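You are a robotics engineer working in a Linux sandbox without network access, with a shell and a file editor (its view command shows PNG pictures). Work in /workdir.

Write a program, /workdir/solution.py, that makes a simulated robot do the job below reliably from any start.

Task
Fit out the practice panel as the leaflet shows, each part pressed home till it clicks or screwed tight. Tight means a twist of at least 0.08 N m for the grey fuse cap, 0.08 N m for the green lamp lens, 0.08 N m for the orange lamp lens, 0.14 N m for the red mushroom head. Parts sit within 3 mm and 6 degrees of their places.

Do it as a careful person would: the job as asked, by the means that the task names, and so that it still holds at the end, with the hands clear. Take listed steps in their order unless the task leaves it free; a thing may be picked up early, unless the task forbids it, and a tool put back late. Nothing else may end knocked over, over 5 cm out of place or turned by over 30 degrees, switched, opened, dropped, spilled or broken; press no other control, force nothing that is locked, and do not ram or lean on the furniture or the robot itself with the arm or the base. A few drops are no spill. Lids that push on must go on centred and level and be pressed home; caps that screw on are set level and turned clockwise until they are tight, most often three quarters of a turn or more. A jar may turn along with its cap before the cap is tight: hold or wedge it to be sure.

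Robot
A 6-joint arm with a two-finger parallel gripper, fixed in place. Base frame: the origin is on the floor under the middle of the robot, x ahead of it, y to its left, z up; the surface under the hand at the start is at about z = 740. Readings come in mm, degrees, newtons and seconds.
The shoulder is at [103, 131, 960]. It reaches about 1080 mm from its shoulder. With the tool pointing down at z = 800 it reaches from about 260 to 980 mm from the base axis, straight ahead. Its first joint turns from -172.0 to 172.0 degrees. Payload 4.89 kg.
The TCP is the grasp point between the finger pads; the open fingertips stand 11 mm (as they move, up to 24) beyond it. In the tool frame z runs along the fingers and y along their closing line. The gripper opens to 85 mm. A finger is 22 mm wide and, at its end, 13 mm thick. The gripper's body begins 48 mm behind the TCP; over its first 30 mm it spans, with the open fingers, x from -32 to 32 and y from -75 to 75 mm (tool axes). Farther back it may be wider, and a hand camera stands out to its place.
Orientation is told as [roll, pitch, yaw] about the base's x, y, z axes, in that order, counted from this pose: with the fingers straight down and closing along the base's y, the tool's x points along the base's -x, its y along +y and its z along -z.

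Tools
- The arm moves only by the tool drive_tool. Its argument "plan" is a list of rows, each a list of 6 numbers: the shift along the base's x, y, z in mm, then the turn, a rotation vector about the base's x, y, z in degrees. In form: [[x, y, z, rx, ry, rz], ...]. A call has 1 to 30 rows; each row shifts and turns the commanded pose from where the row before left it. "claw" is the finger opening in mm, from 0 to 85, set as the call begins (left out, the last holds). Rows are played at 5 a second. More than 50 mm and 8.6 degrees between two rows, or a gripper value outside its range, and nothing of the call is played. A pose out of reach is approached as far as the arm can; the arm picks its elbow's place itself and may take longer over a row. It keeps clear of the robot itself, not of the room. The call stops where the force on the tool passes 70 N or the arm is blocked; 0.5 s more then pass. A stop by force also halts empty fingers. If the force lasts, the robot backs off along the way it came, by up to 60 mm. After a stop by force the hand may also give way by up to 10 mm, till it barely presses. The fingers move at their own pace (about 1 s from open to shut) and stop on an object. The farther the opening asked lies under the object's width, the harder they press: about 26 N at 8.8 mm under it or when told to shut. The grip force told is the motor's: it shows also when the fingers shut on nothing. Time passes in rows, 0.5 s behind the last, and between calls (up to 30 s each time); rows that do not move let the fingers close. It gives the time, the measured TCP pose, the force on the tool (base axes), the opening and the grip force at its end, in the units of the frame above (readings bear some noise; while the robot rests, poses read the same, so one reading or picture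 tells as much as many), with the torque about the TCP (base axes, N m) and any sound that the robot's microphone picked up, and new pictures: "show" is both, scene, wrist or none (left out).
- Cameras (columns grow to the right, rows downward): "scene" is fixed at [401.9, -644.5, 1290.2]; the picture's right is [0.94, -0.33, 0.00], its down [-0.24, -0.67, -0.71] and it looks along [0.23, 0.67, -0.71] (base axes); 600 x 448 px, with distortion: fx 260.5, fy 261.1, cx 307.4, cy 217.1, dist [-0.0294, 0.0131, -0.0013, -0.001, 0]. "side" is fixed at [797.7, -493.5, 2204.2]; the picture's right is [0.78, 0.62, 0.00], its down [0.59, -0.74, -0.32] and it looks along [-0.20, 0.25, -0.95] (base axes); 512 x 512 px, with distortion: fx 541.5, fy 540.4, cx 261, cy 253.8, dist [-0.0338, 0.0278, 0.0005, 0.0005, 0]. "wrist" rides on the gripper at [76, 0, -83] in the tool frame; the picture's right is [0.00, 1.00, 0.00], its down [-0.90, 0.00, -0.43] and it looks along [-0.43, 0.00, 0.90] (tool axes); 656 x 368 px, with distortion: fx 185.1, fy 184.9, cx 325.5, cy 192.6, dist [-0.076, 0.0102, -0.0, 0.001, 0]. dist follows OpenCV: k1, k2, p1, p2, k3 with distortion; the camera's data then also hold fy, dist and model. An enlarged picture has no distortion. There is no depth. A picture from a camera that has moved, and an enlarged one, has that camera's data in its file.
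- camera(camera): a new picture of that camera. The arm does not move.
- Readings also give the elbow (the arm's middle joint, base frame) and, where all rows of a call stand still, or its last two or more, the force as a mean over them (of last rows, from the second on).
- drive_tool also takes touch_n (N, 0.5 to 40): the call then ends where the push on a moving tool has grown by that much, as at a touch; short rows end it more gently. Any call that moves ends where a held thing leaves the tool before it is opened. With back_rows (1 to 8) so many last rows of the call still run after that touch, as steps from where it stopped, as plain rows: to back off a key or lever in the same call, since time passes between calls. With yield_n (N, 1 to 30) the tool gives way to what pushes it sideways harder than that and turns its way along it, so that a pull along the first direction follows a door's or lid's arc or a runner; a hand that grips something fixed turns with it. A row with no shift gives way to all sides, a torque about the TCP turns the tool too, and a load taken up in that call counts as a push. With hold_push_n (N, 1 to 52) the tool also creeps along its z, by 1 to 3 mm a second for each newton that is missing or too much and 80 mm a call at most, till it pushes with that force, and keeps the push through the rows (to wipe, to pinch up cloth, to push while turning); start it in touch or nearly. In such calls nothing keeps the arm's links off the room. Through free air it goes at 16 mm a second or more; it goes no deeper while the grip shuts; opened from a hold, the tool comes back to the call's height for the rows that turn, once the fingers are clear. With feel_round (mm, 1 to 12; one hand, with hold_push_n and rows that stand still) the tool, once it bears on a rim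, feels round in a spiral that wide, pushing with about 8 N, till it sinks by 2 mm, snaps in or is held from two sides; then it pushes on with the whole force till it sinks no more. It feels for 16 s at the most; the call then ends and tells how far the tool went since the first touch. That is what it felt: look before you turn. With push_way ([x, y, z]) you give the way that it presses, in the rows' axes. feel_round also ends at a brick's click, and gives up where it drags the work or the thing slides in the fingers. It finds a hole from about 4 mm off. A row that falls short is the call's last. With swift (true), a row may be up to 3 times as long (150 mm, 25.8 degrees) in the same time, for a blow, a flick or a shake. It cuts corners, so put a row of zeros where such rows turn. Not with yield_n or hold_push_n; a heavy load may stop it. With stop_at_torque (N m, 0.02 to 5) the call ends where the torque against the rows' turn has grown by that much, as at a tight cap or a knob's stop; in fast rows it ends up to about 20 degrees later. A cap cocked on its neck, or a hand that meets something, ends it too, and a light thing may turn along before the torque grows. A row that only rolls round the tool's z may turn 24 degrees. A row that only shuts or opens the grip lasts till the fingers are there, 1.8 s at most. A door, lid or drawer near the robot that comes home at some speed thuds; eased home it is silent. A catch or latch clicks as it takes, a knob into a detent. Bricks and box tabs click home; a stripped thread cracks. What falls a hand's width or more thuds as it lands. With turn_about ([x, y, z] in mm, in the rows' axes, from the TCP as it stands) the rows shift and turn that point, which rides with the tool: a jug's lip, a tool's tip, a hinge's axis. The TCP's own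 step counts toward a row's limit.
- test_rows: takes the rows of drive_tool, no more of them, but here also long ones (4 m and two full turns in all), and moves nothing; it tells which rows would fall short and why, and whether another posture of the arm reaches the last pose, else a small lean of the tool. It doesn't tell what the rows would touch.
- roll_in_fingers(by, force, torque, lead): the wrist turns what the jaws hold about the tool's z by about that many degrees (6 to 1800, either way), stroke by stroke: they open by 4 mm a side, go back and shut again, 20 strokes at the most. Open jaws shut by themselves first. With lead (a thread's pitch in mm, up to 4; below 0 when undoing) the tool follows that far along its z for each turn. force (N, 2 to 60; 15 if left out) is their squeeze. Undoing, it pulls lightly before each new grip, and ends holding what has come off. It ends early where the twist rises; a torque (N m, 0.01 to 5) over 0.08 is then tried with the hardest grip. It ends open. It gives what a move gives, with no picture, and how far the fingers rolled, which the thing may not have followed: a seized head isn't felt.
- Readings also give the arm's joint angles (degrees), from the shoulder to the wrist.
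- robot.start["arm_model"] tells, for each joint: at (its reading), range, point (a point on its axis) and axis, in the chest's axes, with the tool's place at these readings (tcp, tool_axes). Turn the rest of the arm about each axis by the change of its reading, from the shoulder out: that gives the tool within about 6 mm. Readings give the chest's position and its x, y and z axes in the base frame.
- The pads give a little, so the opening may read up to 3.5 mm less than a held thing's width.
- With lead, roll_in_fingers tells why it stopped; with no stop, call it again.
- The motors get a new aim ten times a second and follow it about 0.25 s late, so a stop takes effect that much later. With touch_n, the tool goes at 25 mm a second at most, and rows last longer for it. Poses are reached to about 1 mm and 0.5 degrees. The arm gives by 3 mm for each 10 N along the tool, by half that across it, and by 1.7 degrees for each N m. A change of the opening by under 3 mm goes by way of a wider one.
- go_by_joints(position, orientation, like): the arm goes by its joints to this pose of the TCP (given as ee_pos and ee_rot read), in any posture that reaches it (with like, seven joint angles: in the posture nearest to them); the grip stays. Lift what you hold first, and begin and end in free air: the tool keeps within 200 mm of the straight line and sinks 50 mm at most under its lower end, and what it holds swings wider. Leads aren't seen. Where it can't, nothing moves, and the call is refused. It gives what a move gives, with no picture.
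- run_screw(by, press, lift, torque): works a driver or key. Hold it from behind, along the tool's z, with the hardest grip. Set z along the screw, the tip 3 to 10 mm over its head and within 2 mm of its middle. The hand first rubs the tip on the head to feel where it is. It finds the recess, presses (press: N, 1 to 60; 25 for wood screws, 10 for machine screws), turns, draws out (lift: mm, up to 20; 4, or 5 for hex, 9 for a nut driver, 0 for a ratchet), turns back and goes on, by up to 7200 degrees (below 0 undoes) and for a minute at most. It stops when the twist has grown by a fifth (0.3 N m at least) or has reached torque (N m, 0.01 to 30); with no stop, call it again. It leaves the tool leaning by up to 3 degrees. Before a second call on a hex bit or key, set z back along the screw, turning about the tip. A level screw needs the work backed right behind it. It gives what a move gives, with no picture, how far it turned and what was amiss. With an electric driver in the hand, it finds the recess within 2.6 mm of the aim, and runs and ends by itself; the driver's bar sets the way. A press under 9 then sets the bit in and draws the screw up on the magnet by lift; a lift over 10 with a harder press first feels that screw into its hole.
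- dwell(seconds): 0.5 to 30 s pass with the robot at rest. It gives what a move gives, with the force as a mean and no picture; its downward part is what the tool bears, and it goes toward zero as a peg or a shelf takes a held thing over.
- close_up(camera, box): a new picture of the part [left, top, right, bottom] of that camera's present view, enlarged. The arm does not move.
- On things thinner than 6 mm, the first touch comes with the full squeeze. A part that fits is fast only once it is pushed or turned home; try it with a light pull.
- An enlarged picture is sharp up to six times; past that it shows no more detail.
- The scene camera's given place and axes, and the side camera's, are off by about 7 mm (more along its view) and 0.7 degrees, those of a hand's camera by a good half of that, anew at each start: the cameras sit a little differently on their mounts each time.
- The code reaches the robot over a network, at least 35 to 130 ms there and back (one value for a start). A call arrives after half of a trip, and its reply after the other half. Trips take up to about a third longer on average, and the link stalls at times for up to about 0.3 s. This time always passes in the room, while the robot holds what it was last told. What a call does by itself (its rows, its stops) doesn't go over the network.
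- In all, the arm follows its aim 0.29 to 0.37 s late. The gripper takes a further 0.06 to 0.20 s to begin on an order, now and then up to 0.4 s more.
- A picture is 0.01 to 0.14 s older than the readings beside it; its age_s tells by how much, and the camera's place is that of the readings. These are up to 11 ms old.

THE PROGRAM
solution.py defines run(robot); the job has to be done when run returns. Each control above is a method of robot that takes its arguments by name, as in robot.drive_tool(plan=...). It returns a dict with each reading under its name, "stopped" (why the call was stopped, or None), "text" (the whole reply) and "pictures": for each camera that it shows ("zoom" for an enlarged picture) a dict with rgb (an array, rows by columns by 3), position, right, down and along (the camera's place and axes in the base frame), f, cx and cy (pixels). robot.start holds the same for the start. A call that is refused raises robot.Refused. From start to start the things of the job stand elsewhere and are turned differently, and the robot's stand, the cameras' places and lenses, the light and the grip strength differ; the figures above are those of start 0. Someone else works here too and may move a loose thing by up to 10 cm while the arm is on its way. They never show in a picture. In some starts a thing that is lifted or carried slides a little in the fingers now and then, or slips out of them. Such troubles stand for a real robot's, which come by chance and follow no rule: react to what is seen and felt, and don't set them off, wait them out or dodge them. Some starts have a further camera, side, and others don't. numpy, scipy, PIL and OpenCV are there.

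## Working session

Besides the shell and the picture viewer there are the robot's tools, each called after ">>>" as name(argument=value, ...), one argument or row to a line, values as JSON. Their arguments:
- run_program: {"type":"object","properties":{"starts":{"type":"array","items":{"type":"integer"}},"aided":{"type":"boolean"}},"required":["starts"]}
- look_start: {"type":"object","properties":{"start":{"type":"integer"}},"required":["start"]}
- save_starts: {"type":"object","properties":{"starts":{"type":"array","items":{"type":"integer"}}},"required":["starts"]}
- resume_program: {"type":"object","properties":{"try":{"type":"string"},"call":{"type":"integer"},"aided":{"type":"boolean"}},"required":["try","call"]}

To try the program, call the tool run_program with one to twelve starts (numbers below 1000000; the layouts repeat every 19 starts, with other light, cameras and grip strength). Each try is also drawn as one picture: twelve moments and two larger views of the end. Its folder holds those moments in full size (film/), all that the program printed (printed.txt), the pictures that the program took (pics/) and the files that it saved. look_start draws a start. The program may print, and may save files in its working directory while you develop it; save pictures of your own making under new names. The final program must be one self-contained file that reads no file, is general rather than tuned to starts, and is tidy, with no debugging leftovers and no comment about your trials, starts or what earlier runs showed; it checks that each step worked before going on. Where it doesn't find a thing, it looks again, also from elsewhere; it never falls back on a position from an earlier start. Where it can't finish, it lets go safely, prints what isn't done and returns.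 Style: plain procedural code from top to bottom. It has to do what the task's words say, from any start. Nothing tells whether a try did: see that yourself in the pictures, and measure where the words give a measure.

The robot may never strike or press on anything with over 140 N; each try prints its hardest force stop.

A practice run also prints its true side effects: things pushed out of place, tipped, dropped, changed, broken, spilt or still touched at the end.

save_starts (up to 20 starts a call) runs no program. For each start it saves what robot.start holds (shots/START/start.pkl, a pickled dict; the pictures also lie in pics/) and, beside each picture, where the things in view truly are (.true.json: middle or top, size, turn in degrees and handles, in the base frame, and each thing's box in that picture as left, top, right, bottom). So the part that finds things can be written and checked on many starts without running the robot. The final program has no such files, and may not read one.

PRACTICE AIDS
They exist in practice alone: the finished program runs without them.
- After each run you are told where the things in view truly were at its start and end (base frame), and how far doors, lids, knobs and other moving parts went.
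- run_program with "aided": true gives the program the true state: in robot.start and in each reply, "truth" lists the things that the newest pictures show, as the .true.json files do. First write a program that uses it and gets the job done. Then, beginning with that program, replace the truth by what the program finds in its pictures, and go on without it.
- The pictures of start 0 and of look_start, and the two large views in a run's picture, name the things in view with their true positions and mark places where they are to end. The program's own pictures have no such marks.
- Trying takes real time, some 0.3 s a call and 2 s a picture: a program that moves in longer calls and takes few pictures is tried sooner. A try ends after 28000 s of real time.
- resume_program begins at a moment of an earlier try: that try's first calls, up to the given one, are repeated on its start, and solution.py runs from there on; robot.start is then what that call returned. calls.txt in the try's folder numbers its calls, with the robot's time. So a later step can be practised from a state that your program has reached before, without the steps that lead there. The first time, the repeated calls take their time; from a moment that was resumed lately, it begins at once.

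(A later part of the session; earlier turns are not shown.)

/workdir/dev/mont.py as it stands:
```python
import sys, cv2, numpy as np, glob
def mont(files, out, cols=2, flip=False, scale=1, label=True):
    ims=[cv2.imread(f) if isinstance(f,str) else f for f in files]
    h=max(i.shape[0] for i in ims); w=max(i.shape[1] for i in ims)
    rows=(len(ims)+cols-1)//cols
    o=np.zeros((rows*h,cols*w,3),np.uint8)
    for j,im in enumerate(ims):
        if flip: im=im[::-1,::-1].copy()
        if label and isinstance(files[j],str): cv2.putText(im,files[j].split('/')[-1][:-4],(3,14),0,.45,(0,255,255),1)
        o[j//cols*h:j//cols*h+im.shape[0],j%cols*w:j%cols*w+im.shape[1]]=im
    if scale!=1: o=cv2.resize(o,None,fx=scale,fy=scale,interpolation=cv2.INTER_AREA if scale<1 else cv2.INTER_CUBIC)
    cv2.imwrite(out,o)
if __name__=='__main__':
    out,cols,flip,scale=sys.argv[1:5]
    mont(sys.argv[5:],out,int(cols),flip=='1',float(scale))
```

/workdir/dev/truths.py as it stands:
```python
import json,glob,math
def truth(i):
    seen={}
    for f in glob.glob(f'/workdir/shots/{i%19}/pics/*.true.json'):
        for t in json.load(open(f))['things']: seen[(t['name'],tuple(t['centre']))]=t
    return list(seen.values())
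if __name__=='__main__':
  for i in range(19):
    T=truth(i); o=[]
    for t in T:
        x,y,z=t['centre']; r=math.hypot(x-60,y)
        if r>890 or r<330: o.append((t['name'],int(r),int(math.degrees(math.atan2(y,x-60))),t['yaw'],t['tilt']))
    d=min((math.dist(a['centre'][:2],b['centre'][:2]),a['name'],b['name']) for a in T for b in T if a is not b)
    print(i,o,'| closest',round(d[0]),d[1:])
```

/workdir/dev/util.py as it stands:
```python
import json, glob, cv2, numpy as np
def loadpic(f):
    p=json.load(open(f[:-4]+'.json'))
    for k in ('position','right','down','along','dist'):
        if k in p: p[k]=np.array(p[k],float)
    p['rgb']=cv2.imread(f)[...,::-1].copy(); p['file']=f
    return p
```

```bash
cd /workdir; cat > dev/vis.py <<'EOF'
import numpy as np, cv2
from scipy.spatial import ConvexHull
from scipy.spatial.transform import Rotation as Rot

def pose(position=(0, 0, 0), rotation=None):
    T = np.eye(4); T[:3, 3] = position
    if rotation is not None: T[:3, :3] = rotation
    return T
def turn(axis, degrees): return Rot.from_euler(axis, degrees, degrees=True).as_matrix()
def apply(T, points): return np.asarray(points, float) @ T[:3, :3].T + T[:3, 3]
def block(colour, x, y, sx, sy, z0, z1, bevel=0.0):
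    insets = [(0, 0, 0)] if not bevel else [(0, bevel, bevel), (bevel, 0, bevel), (bevel, bevel, 0)]
    return colour, np.array([(x + i*(sx/2 - a), y + j*(sy/2 - b), (z0+z1)/2 + k*((z1-z0)/2 - c))
                             for a, b, c in insets for i in (-1, 1) for j in (-1, 1) for k in (-1, 1)])
def lathe(colour, x, y, *profile):
    n = 32 if profile[0][0] > 4.5 else 20
    a = np.arange(n) * 2*np.pi/n; s = 2/(1+np.cos(np.pi/n))
    return colour, np.vstack([np.c_[x + s*r*np.cos(a), y + s*r*np.sin(a), np.full(n, z)] for r, z in profile])
def model(bodies, step):
    m = dict(bodies=bodies, planes=[]); rows = []; off = 0
    for b, (colour, points) in enumerate(bodies):
        hull = ConvexHull(points); normal = hull.equations[:, :3]
        m['planes'].append(np.unique(hull.equations.round(5), axis=0))
        for s, neighbours in enumerate(hull.neighbors):
            for k, t in enumerate(neighbours):
                if t > s and normal[s] @ normal[t] < 0.9999:
                    i, j = np.delete(hull.simplices[s], k)
                    length = np.linalg.norm(points[j]-points[i]); n = max(1, round(length/step))
                    for f in (np.arange(n)+.5)/n:
                        rows.append(np.r_[points[i]+f*(points[j]-points[i]), (points[j]-points[i])/length, normal[s], normal[t], length/n/step, off+i, off+j, f, b])
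        off += len(points)
    rows = np.array(rows)
    m.update(point=rows[:, :3], tangent=rows[:, 3:6], n1=rows[:, 6:9], n2=rows[:, 9:12], weight=rows[:, 12], idx=rows[:, 13:])
    return m
def hidden(planes_list, points, eye):
    out = np.zeros(len(points), bool); ray = eye - points; ray /= np.linalg.norm(ray, axis=1)[:, None]
    for planes in planes_list:
        depth = points @ planes[:, :3].T + planes[:, 3] + 0.03; rate = ray @ planes[:, :3].T
        t = -depth/np.where(abs(rate) < 1e-9, 1e-9, rate)
        out |= np.where(rate < -1e-9, t, 0).max(1).clip(0) < np.where(rate >= -1e-9, t, 1e9).min(1)
    return out
def visible(m, T, view):
    eye = apply(np.linalg.inv(T), view['T'][:3, 3]); ray = eye - m['point']; ray /= np.linalg.norm(ray, axis=1)[:, None]
    f1 = (ray*m['n1']).sum(1) > 0; f2 = (ray*m['n2']).sum(1) > 0
    sharp = (m['n1']*m['n2']).sum(1) < 0.8
    k = np.flatnonzero((f1 != f2) | (f1 & f2 & sharp))
    uv = pixel(view, apply(T, m['point'][k])); h, w = view['rgb'].shape[:2]
    k = k[(uv > 4).all(1) & (uv < (w-5, h-5)).all(1)]
    k = k[~hidden(m['planes'], m['point'][k], eye)]
    return k, (f1 != f2)[k]
def pixel(view, points):
    d = (points - view['T'][:3, 3]) @ view['T'][:3, :3]
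    return view['f']*d[..., :2]/d[..., 2:] + view['c']
def nudge(v): return pose(v[:3], Rot.from_rotvec(v[3:6], degrees=True).as_matrix())
def mkview(p, fix=np.zeros(6)):
    R = Rot.from_matrix(np.c_[p['right'], p['down'], p['along']]).as_matrix()
    told = pose(p['position'], R)
    return dict(rgb=p['rgb'], told=told, T=told @ nudge(fix), f=p['f'], c=np.array([p['cx'], p['cy']]), img=cv2.GaussianBlur(np.sqrt(p['rgb'].astype(np.float32)+4)*16, (0, 0), 0.8))
def profiles(view, uv, normal, reach):
    s = np.arange(-reach-.5, reach+.75, .5)
    xy = (uv[:, None] + s[:, None]*normal[:, None]).astype(np.float32); tan = (normal[:, ::-1]*(1, -1)).astype(np.float32)[:, None]
    c = sum(cv2.remap(view['img'], xy + k*tan, None, cv2.INTER_LINEAR, borderMode=cv2.BORDER_REPLICATE) for k in (-1.5, 0, 1.5))/3
    return s[1:-1], np.linalg.norm(c[:, 2:] - c[:, :-2], axis=2)
def measure(m, T, view, reach):
    k, sil = visible(m, T, view)
    if len(k) == 0: return k, np.zeros((0,2)), np.zeros((0,2)), np.zeros(0), np.zeros(0)
    P = apply(T, m['point'][k]); uv = pixel(view, P)
    t = pixel(view, P + m['tangent'][k] @ T[:3, :3].T) - uv; fore = np.linalg.norm(t, axis=1)
    n = t[:, ::-1]*(1, -1)/fore[:, None]
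    s, g = profiles(view, uv, n, reach)
    peak = (g[:, 1:-1] >= g[:, :-2]) & (g[:, 1:-1] > g[:, 2:])
    sc = peak*g[:, 1:-1]/(g[:, 1:-1]+8)*np.exp(-.5*(s[1:-1]/(.6*reach))**2)
    j = sc.argmax(1)+1; r = np.arange(len(k)); a, b, c = g[r, j-1], g[r, j], g[r, j+1]
    d = s[j] + .5*.5*(a-c)/np.minimum(a-2*b+c, -1e-6)
    w = (sc.max(1) > 0)*(b > 2.5)*b/(b+10)*m['weight'][k].clip(0, 1)
    return k, uv, n, np.where(w>0,d,0), w
def draw(m, T, view, scale=2, img=None):
    o = cv2.resize(view['rgb'][..., ::-1], None, fx=scale, fy=scale, interpolation=cv2.INTER_CUBIC) if img is None else img
    k, sil = visible(m, T, view)
    for (u, v), s in zip(pixel(view, apply(T, m['point'][k])), sil):
        cv2.circle(o, (int((u*scale+(scale-1)/2)*16), int((v*scale+(scale-1)/2)*16)), 14, (255, 0, 255) if s else (255, 255, 0), -1, cv2.LINE_AA, 4)
    return o
EOF
cat > dev/dimfit.py <<'EOF'
from vis import *
from scipy.optimize import least_squares
def dimfit(spec, D, free, groups, fix, fitcam=False, reaches=(8,5,3,2,2), step=1.5, dofs=(0,1,5), verbose=True):
    """groups: list of [T, pics]"""
    D=dict(D); fix=np.array(fix,float); nf=len(free); nd=len(dofs)
    for reach in reaches:
        m=model(spec(D),step); obs=[]
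        for g,(T,pics) in enumerate(groups):
            for p in pics:
                v=mkview(p,fix); k,uv,n,d,w=measure(m,T,v,reach)
                obs.append((g,v,m['idx'][k],uv+n*d[:,None],n,np.sqrt(w)))
        def unpack(x):
            DD=dict(D); 
            for i,f in enumerate(free): DD[f]=D[f]+x[i]
            Ts=[]
            for g,(T,_) in enumerate(groups):
                e=np.zeros(6); e[list(dofs)]=x[nf+6+nd*g:nf+6+nd*g+nd]
                Ts.append(pose(T[:3,3]+e[:3],nudge(e)[:3,:3]@T[:3,:3]))
            return DD,fix+x[nf:nf+6]*fitcam,Ts
        def res(x):
            DD,fx,Ts=unpack(x); V=np.vstack([b[1] for b in spec(DD)]); r=[]
            for g,v,idx,uv,n,w in obs:
                P=V[idx[:,0].astype(int)]*(1-idx[:,2:3])+V[idx[:,1].astype(int)]*idx[:,2:3]
                vv=dict(v,T=v['told']@nudge(fx))
                r.append(((pixel(vv,apply(Ts[g],P))-uv)*n).sum(1)*w)
            return np.r_[np.concatenate(r),x*.3]
        s=least_squares(res,np.zeros(nf+6+nd*len(groups)),loss='cauchy',f_scale=reach/5,diff_step=None,max_nfev=12)
        D,fix,Ts=unpack(s.x)
        for g,T in zip(groups,Ts): g[0]=T
        if verbose: print(reach,'med',np.median(abs(s.fun[s.fun!=0])).round(3),'cam',fix.round(3))
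    print({k:round(float(D[k]),2) for k in free})
    for T,_ in groups: print(T[:3,3].round(2),np.degrees(np.arctan2(T[1,0],T[0,0])).round(2))
    return D,fix
EOF
cat > dev/f1.py <<'EOF'
import sys; sys.path.insert(0,'dev')
from dimfit import *
import pickle
from mont import mont
log=pickle.load(open('runs/005_start0/log.pkl','rb'))
pics=[p for t,p,_ in log if t=='panel']
def spec(D):
    B=[lathe('yellow',D['yx'],D['yy'],(D['yr'],D['yz']-.1),(D['yr'],D['yz'])),lathe('dark',D['yx'],D['yy'],(D['sr'],D['yz']),(D['sr'],D['sz']))]
    for y in (-20,-70,-120):
        for dx in (-1,1):
            for dy in (-1,0,1): B.append(lathe('l',531.3+dx*D['dx'],y+dy*D['dy'],(D['r'],D['z']-.3),(D['r'],D['z'])))
    return B
D=dict(yx=446,yy=-115,yr=30,yz=767,sr=14,sz=787,dx=26,dy=9,r=3,z=783)
G=[[np.eye(4),pics]]
fix=np.r_[-0.54,2.71,-10.23,np.degrees([-1.99e-3,3.48e-3,-1.65e-3])]
m=model(spec(D),1.5)
mont([draw(m,G[0][0],mkview(p,fix),1) for p in pics[1::2][:6]],'pics/a.png',3,True)
EOF
python3 dev/f1.py
```

```text
(no output)
```

View /workdir/pics/a.png

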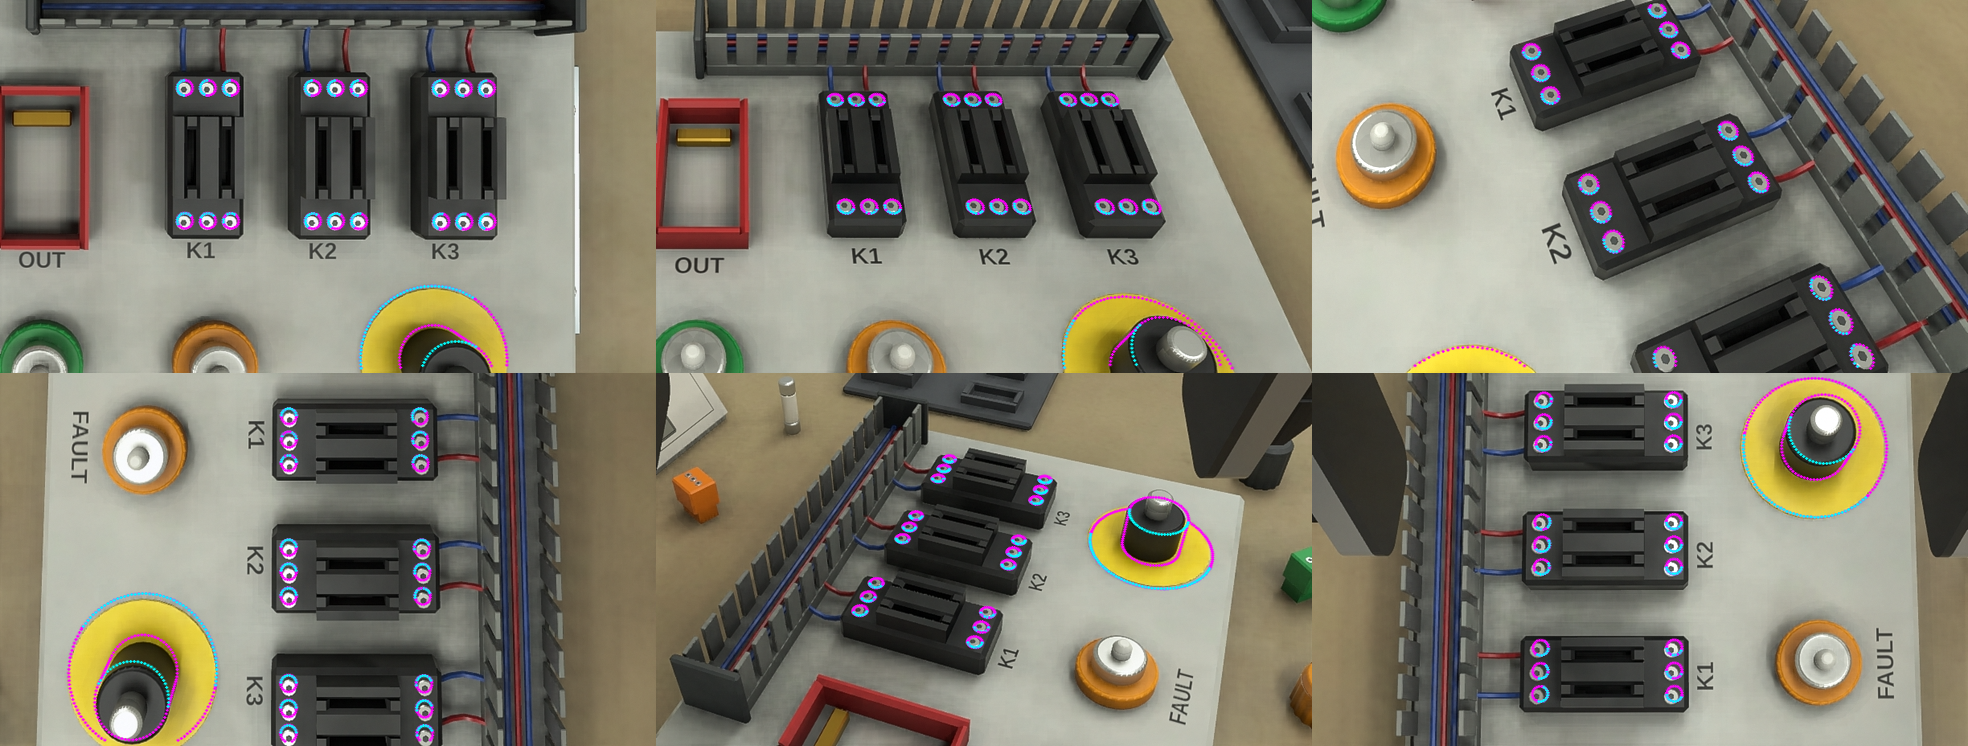

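```bash
cd /workdir; cat > dev/f2.py <<'EOF'
import sys; sys.path.insert(0,'dev')
from dimfit import *
from util import loadpic
import pickle,glob
from mont import mont
log=pickle.load(open('runs/005_start0/log.pkl','rb'))
pics=[p for t,p,_ in log if t=='panel']
pics+=[loadpic(f) for f in sorted(glob.glob('runs/004_start0/pics/*zoom.png'))[2:16]]+[loadpic('runs/002_start0/pics/008_zoom.png')]
def spec1(D):
    B=[lathe('yellow',D['yx'],D['yy'],(D['yr'],D['yz']-.1),(D['yr'],D['yz']))]
    for y in (-20,-70,-120):
        for dx in (-1,1):
            for dy in (-1,0,1): B.append(lathe('l',531.3+dx*D['dx'],y+dy*D['dy'],(D['r'],D['z']-.3),(D['r'],D['z'])))
    return B
D=dict(yx=446,yy=-115,yr=30,yz=767,sr=14,sz=787,dx=26,dy=9,r=3,z=783)
G=[[np.eye(4),pics]]
fix=np.r_[-0.54,2.71,-10.23,np.degrees([-1.99e-3,3.48e-3,-1.65e-3])]
D,fix=dimfit(spec1,D,['yx','yy','yr','yz','dx','dy','r','z'],G,fix,True,reaches=(5,3,2,2))
pickle.dump((fix,),open('dev/fix0.pkl','wb'))
# triangulation helper pictures: ortho at panel top
v=mkview(pics[-1],fix)
xs=np.arange(660,380,-.25); ys=np.arange(270,-210,-.25); X,Y=np.meshgrid(xs,ys,indexing='ij')
uv=pixel(v,np.stack([X,Y,np.full_like(X,D['yz'])],-1)).astype(np.float32)
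o=cv2.remap(v['rgb'][...,::-1],uv,None,cv2.INTER_CUBIC).copy()
for x in range(400,660,20): cv2.line(o,(0,int((660-x)*4)),(15,int((660-x)*4)),(0,255,255)); cv2.putText(o,str(x),(16,int((660-x)*4)+4),0,.4,(0,255,255))
for y in range(-200,270,20): cv2.line(o,(int((270-y)*4),0),(int((270-y)*4),15),(0,255,255)); cv2.putText(o,str(y),(int((270-y)*4)-10,28),0,.4,(0,255,255))
cv2.imwrite('pics/a.png',o); print(v['T'][:3,3])
EOF
python3 dev/f2.py
```

```text
5 med 0.364 cam [ -0.273   3.546 -11.241  -0.136   0.058  -0.162]
3 med 0.234 cam [ -0.434   3.696 -11.453  -0.173   0.059  -0.127]
2 med 0.223 cam [ -0.361   3.689 -11.448  -0.176   0.045  -0.13 ]
2 med 0.226 cam [ -0.337   3.692 -11.445  -0.175   0.041  -0.13 ]
{'yx': 446.45, 'yy': -114.93, 'yr': 29.96, 'yz': 769.92, 'dx': 26.04, 'dy': 9.04, 'r': 2.75, 'z': 784.67}
[0.56 0.1  0.  ] -0.03
[ 569.09668482   48.86555598 1067.3755272 ]
```

View /workdir/pics/a.png

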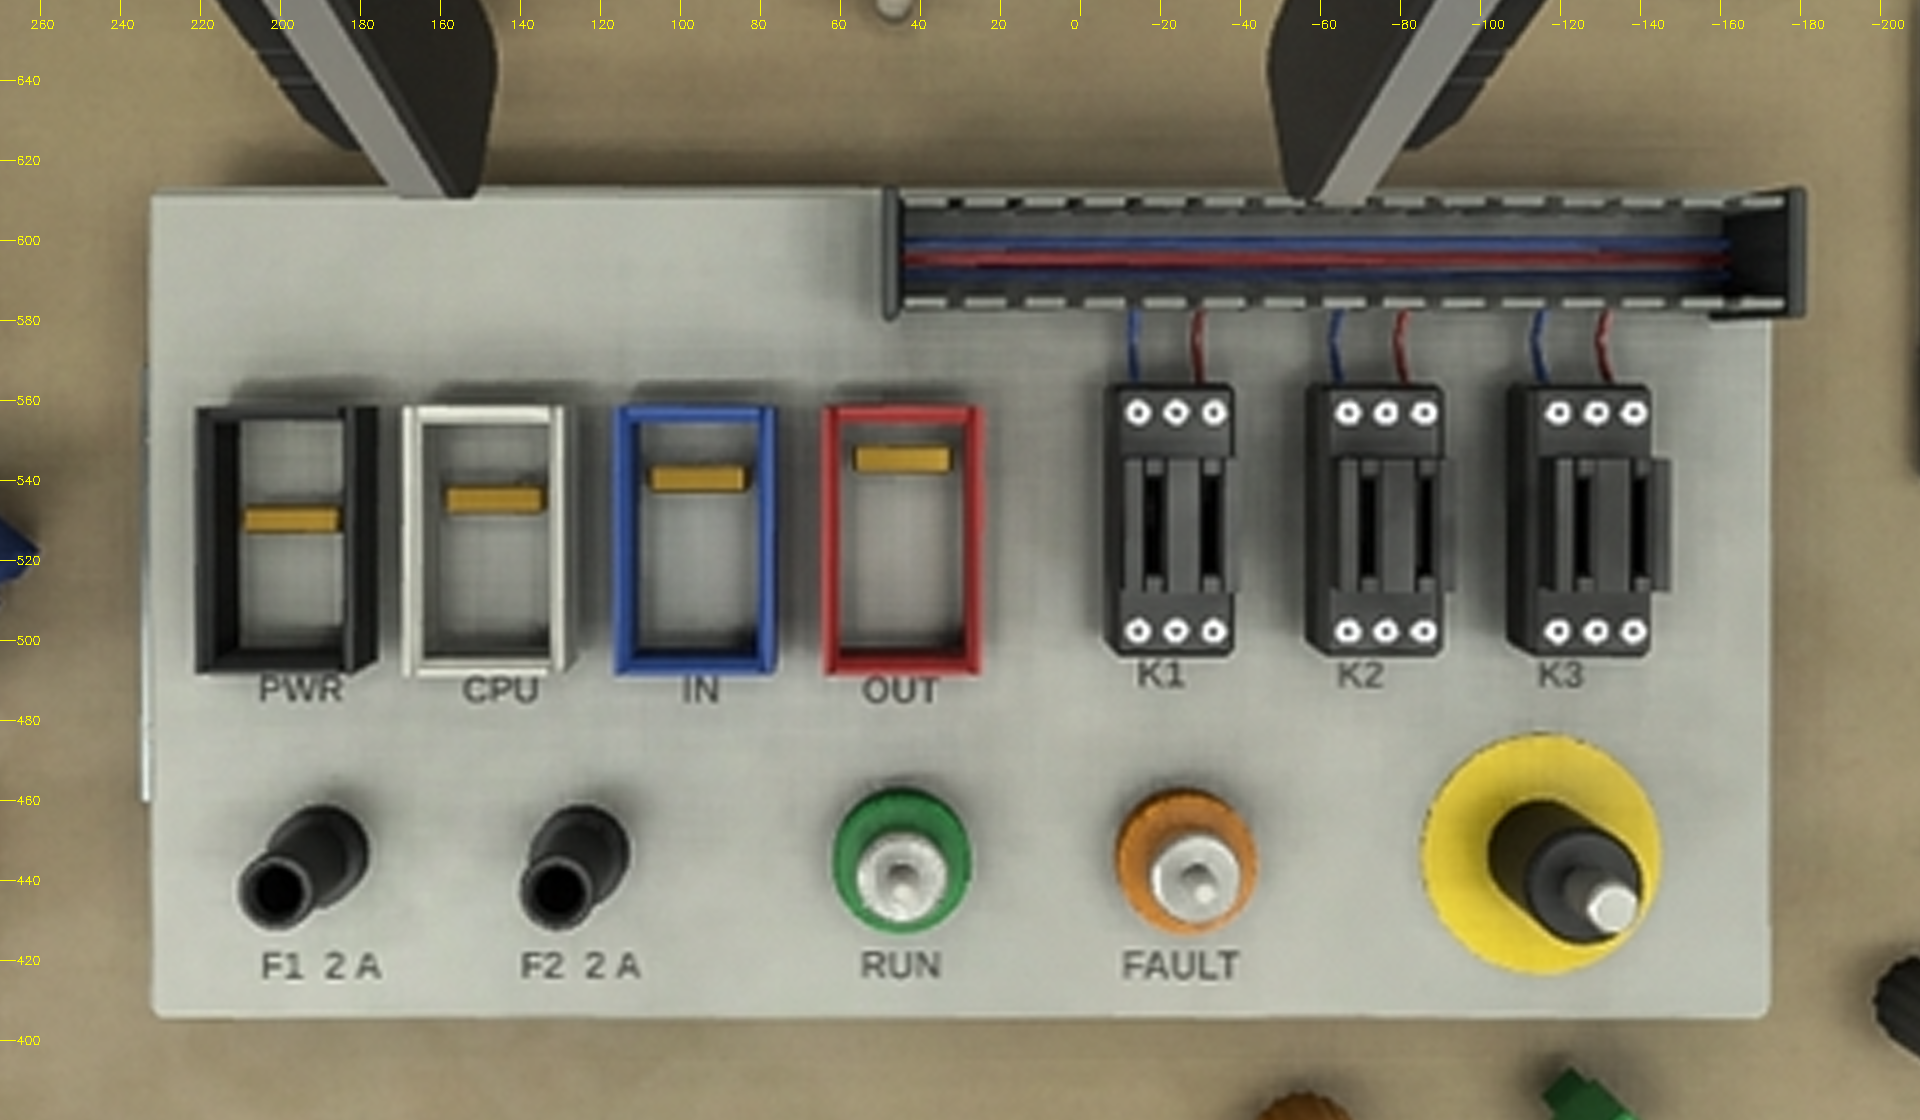

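```bash
cd /workdir; cat > dev/f3.py <<'EOF'
import sys; sys.path.insert(0,'dev')
from dimfit import *
from util import loadpic
import pickle,glob
from mont import mont
log=pickle.load(open('runs/005_start0/log.pkl','rb'))
pics=[p for t,p,_ in log if t=='panel']
pics+=[loadpic(f) for f in sorted(glob.glob('runs/004_start0/pics/*zoom.png'))[2:16]]
fix,=pickle.load(open('dev/fix0.pkl','rb'))
def spec(D):
    B=[block('l',D['px'],0,D['psx'],D['psy'],-3,30,D['pb']),lathe('yellow',D['fx'],-145,(30,29.9),(30,30)),
       lathe('d',D['fx'],-145,(D['sr'],30),(D['sr'],D['sz']-.6),(D['sr']-.6,D['sz'])),lathe('d',D['fx'],-145,(D['tr'],D['sz']),(D['tr'],D['tz']-.8),(D['tr']-.8,D['tz']))]
    for y in (-50,-100,-150):
        B+=[block('d',20,y,D['rsx'],D['rsy'],28,D['rz'],D['rb']),block('d',20,y,D['usx'],D['usy'],D['rz']-2,D['uz'])]
        for dx in (-1,1):
            for dy in (-1,0,1): B.append(lathe('l',20+dx*26,y+dy*9,(2.75,44.4),(2.75,D['z'])))
    for i,y in enumerate((165,115,65,15)):
        a,b,h,t=D['msx'],D['msy'],D['mz'],D['mt']
        B+=[block('r',D['mx'],y+s*(b-t)/2,a,t,30,h) for s in (-1,1)]+[block('r',D['mx']+s*(a-t)/2,y,t,b-2*t,30,h) for s in (-1,1)]
        B.append(block('g',D['gx']+5*i,y,D['gsx'],D['gsy'],30,D['gz']))
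    for y in (D['f1'],D['f2']):
        B+=[lathe('d',D['fx'],y,(D['hr'],30),(D['hr'],D['hz']-.5),(D['hr']-.5,D['hz'])),lathe('d',D['fx'],y,(D['kr'],D['hz']),(D['kr'],D['kz'])),lathe('d',D['fx'],y,(D['br'],D['kz']-.1),(D['br'],D['kz']+.05))]
    for y in (D['l1'],D['l2']):
        B+=[lathe('d',D['fx'],y,(D['lr'],30),(D['lr'],D['lz']-.8),(D['lr']-.8,D['lz'])),lathe('d',D['fx'],y,(D['nr'],D['lz']),(D['nr'],D['nz']-.6),(D['nr']-.6,D['nz']))]
    for y in (D['e1'],D['e2']): B.append(block('d',D['ex'],y,D['esx'],D['esy'],28,D['ez'],.8))
    for s in (-1,1): B.append(block('d',D['ex']+s*(D['wx']-.75),(D['e1']+D['e2'])/2,1.5,D['e1']-D['e2']-D['esy'],30,D['wz']))
    return B
D=dict(px=-2.5,psx=208,psy=406,pb=1.5,fx=-65,sr=14,sz=50,tr=6,tz=61,rsx=64,rsy=29,rz=44,rb=1.5,usx=31,usy=28,uz=52,z=44.7,msx=63.5,msy=37.5,mz=44,mt=3.3,mx=15,gx=19,gsx=6,gsy=23,gz=34,
 f1=160,f2=95,hr=12,hz=35,kr=8.3,kz=52,br=5.5,l1=15,l2=-55,lr=17,lz=35,nr=11,nz=43,e1=17.5,e2=-188.5,ex=85,esx=31,esy=4,ez=60,wx=12.5,wz=56)
G=[[pose((511.9,30.1,740)),pics]]
D,fix=dimfit(spec,D,list(D),G,fix,True,reaches=(7,5,3,2),step=3)
pickle.dump((fix,D,G[0][0]),open('dev/fix1.pkl','wb'))
m=model(spec(D),1.5)
mont([draw(m,G[0][0],mkview(pics[i],fix),1) for i in (3,4,9,23,25,26,27,28,22)],'pics/a.png',3,True)
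EOF
time python3 dev/f3.py
```

```text
7 med 0.465 cam [ -0.404   3.69  -11.367  -0.169   0.061  -0.152]
5 med 0.393 cam [ -0.406   3.755 -11.334  -0.158   0.06   -0.152]
3 med 0.321 cam [ -0.393   3.844 -11.358  -0.144   0.056  -0.148]
2 med 0.267 cam [ -0.336   3.897 -11.374  -0.137   0.045  -0.151]
{'px': -2.97, 'psx': 209.92, 'psy': 409.74, 'pb': 3.03, 'fx': -64.95, 'sr': 13.85, 'sz': 49.38, 'tr': 5.97, 'tz': 60.49, 'rsx': 65.85, 'rsy': 29.94, 'rz': 43.7, 'rb': 1.93, 'usx': 31.21, 'usy': 26.42, 'uz': 51.71, 'z': 44.65, 'msx': 63.98, 'msy': 38.06, 'mz': 43.83, 'mt': 3.52, 'mx': 15.03, 'gx': 18.64, 'gsx': 5.8, 'gsy': 22.46, 'gz': 35.67, 'f1': 160.02, 'f2': 95.01, 'hr': 12.06, 'hz': 34.8, 'kr': 8.98, 'kz': 51.64, 'br': 5.49, 'l1': 14.87, 'l2': -55.03, 'lr': 16.87, 'lz': 37.73, 'nr': 10.9, 'nz': 45.35, 'e1': 18.05, 'e2': -188.09, 'ex': 85.05, 'esx': 31.81, 'esy': 4.01, 'ez': 58.69, 'wx': 12.49, 'wz': 55.47}
[511.96  29.92 740.  ] -0.02
real	0m53.385s
user	1m4.368s
sys	0m0.888s
```

View /workdir/pics/a.png

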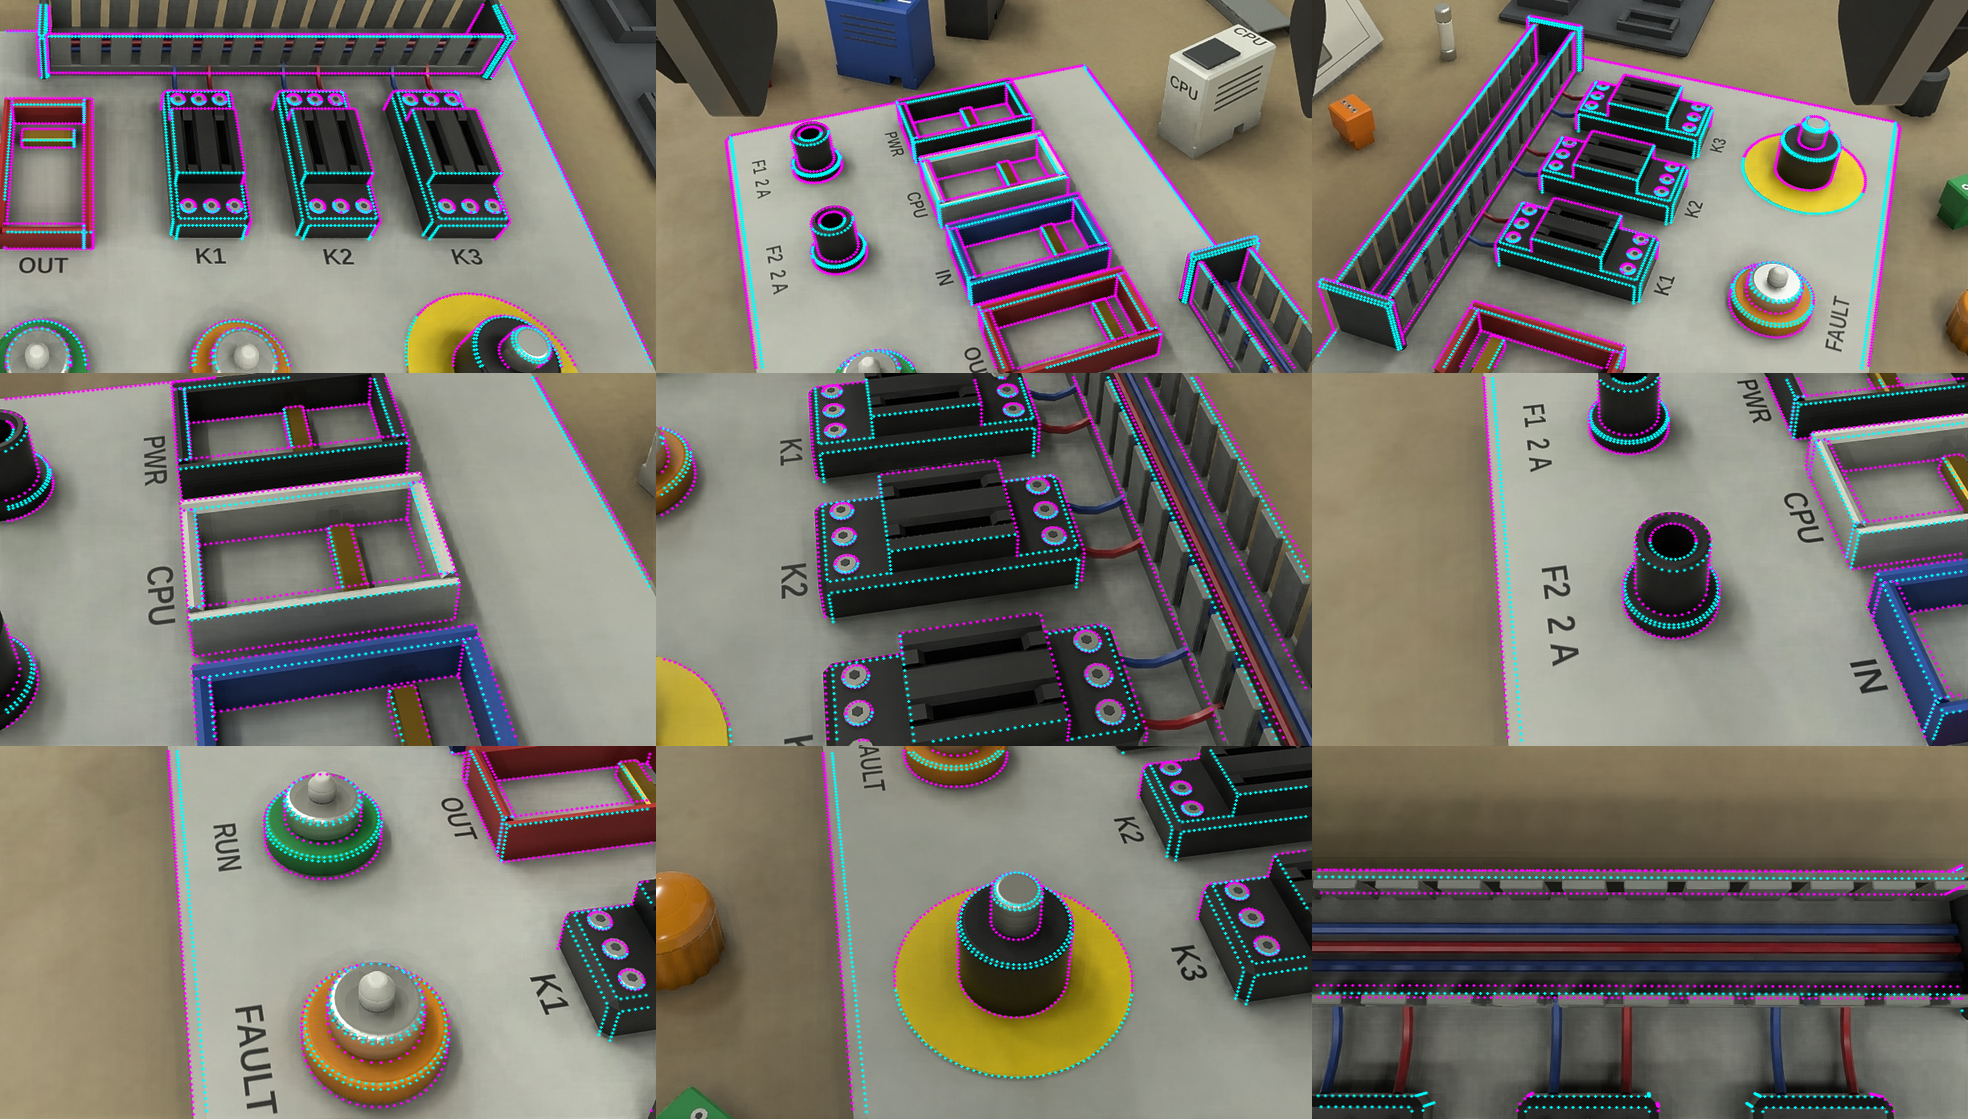

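```bash
cd /workdir; cat > dev/f4.py <<'EOF'
import sys; sys.path.insert(0,'dev')
from dimfit import *
from truths import truth
import pickle,glob
from mont import mont
log=pickle.load(open('runs/005_start0/log.pkl','rb'))
fix=pickle.load(open('dev/fix1.pkl','rb'))[0]
def groups(name):
    pics=[p for t,p,_ in log if t==name]; G=[]
    for i in range(0,len(pics),3):
        v=mkview(pics[i+2],fix)
        t=min((t for t in truth(0) if t['name']==name),key=lambda t:np.linalg.norm(pixel(v,np.array(t['centre']))-(328,186)))
        G.append([pose((*t['centre'][:2],740),turn('z',t['yaw']+90)),pics[i:i+3]])
    return G
def module(D): return [block('c',0,0,D['sx'],D['sy'],D['z0'],D['h'],D['b']),block('c',0,0,D['sx'],D['sy'],0,D['fh']),block('y',D['px'],0,D['psx'],D['psy'],D['h']-1,D['pz'],D['pb'])]
def module2(D):
    a,b,t=D['psx'],D['psy'],D['t']
    return module(dict(D,pb=0))[:2]+[block('r',D['px'],s*(b-t)/2,a,t,D['h'],D['pz']) for s in (-1,1)]+[block('r',D['px']+s*(a-t)/2,0,t,b-2*t,D['h'],D['pz']) for s in (-1,1)]
def term(n): return lambda D:[block('c',0,0,D['sx'],D['sy'],D['z0'],D['h'],D['b']),block('c',0,0,D['fx'],D['fy'],0,D['z0']+1)]+[lathe('l',(i-(n-1)/2)*D['d'],0,(D['r'],D['h']),(D['r'],D['h']+.3)) for i in range(n)]
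def cap(D): return [lathe('c',0,0,(D['r0'],0),(D['r1'],D['z1']),(D['r2'],D['z2']),(D['r3'],D['h']))]
def mush(D): return [lathe('c',0,0,(D['r0'],0),(D['r0'],D['z0'])),lathe('c',0,0,(D['r1'],D['z0']),(D['r1'],D['z1']),(D['r2'],D['z2']),(D['r3'],D['h']))]
def fuse(D): return [lathe('c',0,0,(D['r'],0),(D['r'],D['z1'])),lathe('c',0,0,(D['r2'],D['z1']),(D['r2'],38-D['z1'])),lathe('c',0,0,(D['r'],38-D['z1']),(D['r'],D['h']-D['b']),(D['r']-D['b'],D['h']))]
M=dict(sx=56,sy=30,z0=5,h=57,b=1.5,fh=7,px=-10,psx=25,psy=21,pz=58,pb=.4)
jobs=[('black power module',module,M),('white processor module',module,M),('blue input module',module2,dict(M,psx=35,psy=19,pz=64,t=2.5,px=-8)),('red output module',module2,dict(M,psx=25,psy=19,pz=64,t=2.5,px=-8)),
('green terminal block',term(5),dict(sx=30,sy=17,z0=8,h=24,b=1,fx=28,fy=12,d=5,r=1.8)),('orange terminal block',term(3),dict(sx=20,sy=17,z0=8,h=24,b=1,fx=18,fy=12,d=5,r=1.8)),
('grey fuse cap',cap,dict(r0=12.6,r1=13,z1=23,r2=12.9,z2=26,r3=11,h=28)),('green lamp lens',cap,dict(r0=14.6,r1=15,z1=16,r2=14,z2=20,r3=8,h=23)),('orange lamp lens',cap,dict(r0=14.6,r1=15,z1=16,r2=14,z2=20,r3=8,h=23)),
('red mushroom head',mush,dict(r0=12,z0=12,r1=20,z1=20,r2=16,z2=25,r3=6,h=28)),('white fuse',fuse,dict(r=5,r2=4.7,z1=9,h=38,b=.8))]
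if __name__=='__main__':
  out=[]
  for name,spec,D in jobs:
    print(name); G=groups(name)
    rnd=spec in (cap,mush,fuse)
    dimfit(spec,D,[],G,fix,reaches=(8,),verbose=False,dofs=(0,1) if rnd else (0,1,5)) if 0 else 0
    D,_=dimfit(spec,D,list(D),G,fix,reaches=(10,6,4,3,2),verbose=False,dofs=(0,1) if rnd else (0,1,5))
    m=model(spec(D),1.5)
    out+=[draw(m,G[0][0],mkview(p,fix),1)[:,130:-130] for p in G[0][1][:2]]
  mont(out,'pics/a.png',5,True)
EOF
time python3 dev/f4.py
```

```text
black power module
{'sx': 55.91, 'sy': 29.96, 'z0': 1.44, 'h': 55.98, 'b': 1.47, 'fh': 2.95, 'px': -10.42, 'psx': 25.19, 'psy': 20.14, 'pz': 57.48, 'pb': 0.01}
[579.79 354.52 740.  ] -120.48
white processor module
{'sx': 55.98, 'sy': 30.02, 'z0': 1.86, 'h': 55.89, 'b': 1.5, 'fh': 3.45, 'px': -9.93, 'psx': 25.98, 'psy': 20.0, 'pz': 57.13, 'pb': 0.0}
[674.08 184.24 740.  ] 17.31
blue input module
{'sx': 55.89, 'sy': 29.96, 'z0': -0.68, 'h': 55.88, 'b': 1.49, 'fh': 0.81, 'px': -7.98, 'psx': 33.96, 'psy': 18.01, 'pz': 63.86, 'pb': 0.4, 't': 1.42}
[505.17 309.76 740.  ] -37.94
red output module
{'sx': 55.9, 'sy': 31.19, 'z0': 6.98, 'h': 55.9, 'b': 1.48, 'fh': 8.45, 'px': -7.98, 'psx': 23.58, 'psy': 16.68, 'pz': 63.95, 'pb': 0.4, 't': 1.38}
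[416.18 342.16 740.  ] 93.51
green terminal block
{'sx': 29.9, 'sy': 16.95, 'z0': 8.19, 'h': 24.37, 'b': 0.99, 'fx': 28.92, 'fy': 11.39, 'd': 5.2, 'r': 1.83}
[ 361.91 -145.29  740.  ] 43.73
orange terminal block
{'sx': 19.57, 'sy': 16.83, 'z0': 8.18, 'h': 24.28, 'b': 1.01, 'fx': 17.13, 'fy': 11.15, 'd': 5.19, 'r': 0.69}
[693.45 -88.6  740.  ] -26.13
grey fuse cap
{'r0': 12.87, 'r1': 12.93, 'z1': 26.39, 'r2': 12.91, 'z2': 26.01, 'r3': 10.79, 'h': 27.98}
[ 460.12 -514.82  740.  ] 18.0
green lamp lens
{'r0': 14.93, 'r1': 15.0, 'z1': 14.02, 'r2': 13.54, 'z2': 19.56, 'r3': 8.0, 'h': 23.0}
[ 499.12 -383.    740.  ] -8.0
orange lamp lens
{'r0': 14.8, 'r1': 15.15, 'z1': 13.44, 'r2': 13.56, 'z2': 19.54, 'r3': 8.0, 'h': 23.0}
[354.02 -66.72 740.  ] -9.0
red mushroom head
{'r0': 12.0, 'z0': 13.81, 'r1': 19.91, 'z1': 21.78, 'r2': 15.84, 'z2': 25.91, 'r3': 6.0, 'h': 28.0}
[ 397.48 -327.2   740.  ] 15.0
white fuse
{'r': 4.9, 'r2': 4.85, 'z1': 9.09, 'h': 37.84, 'b': 0.84}
[667.69  46.63 740.  ] -106.0
real	0m12.865s
user	0m19.870s
sys	0m0.380s
```

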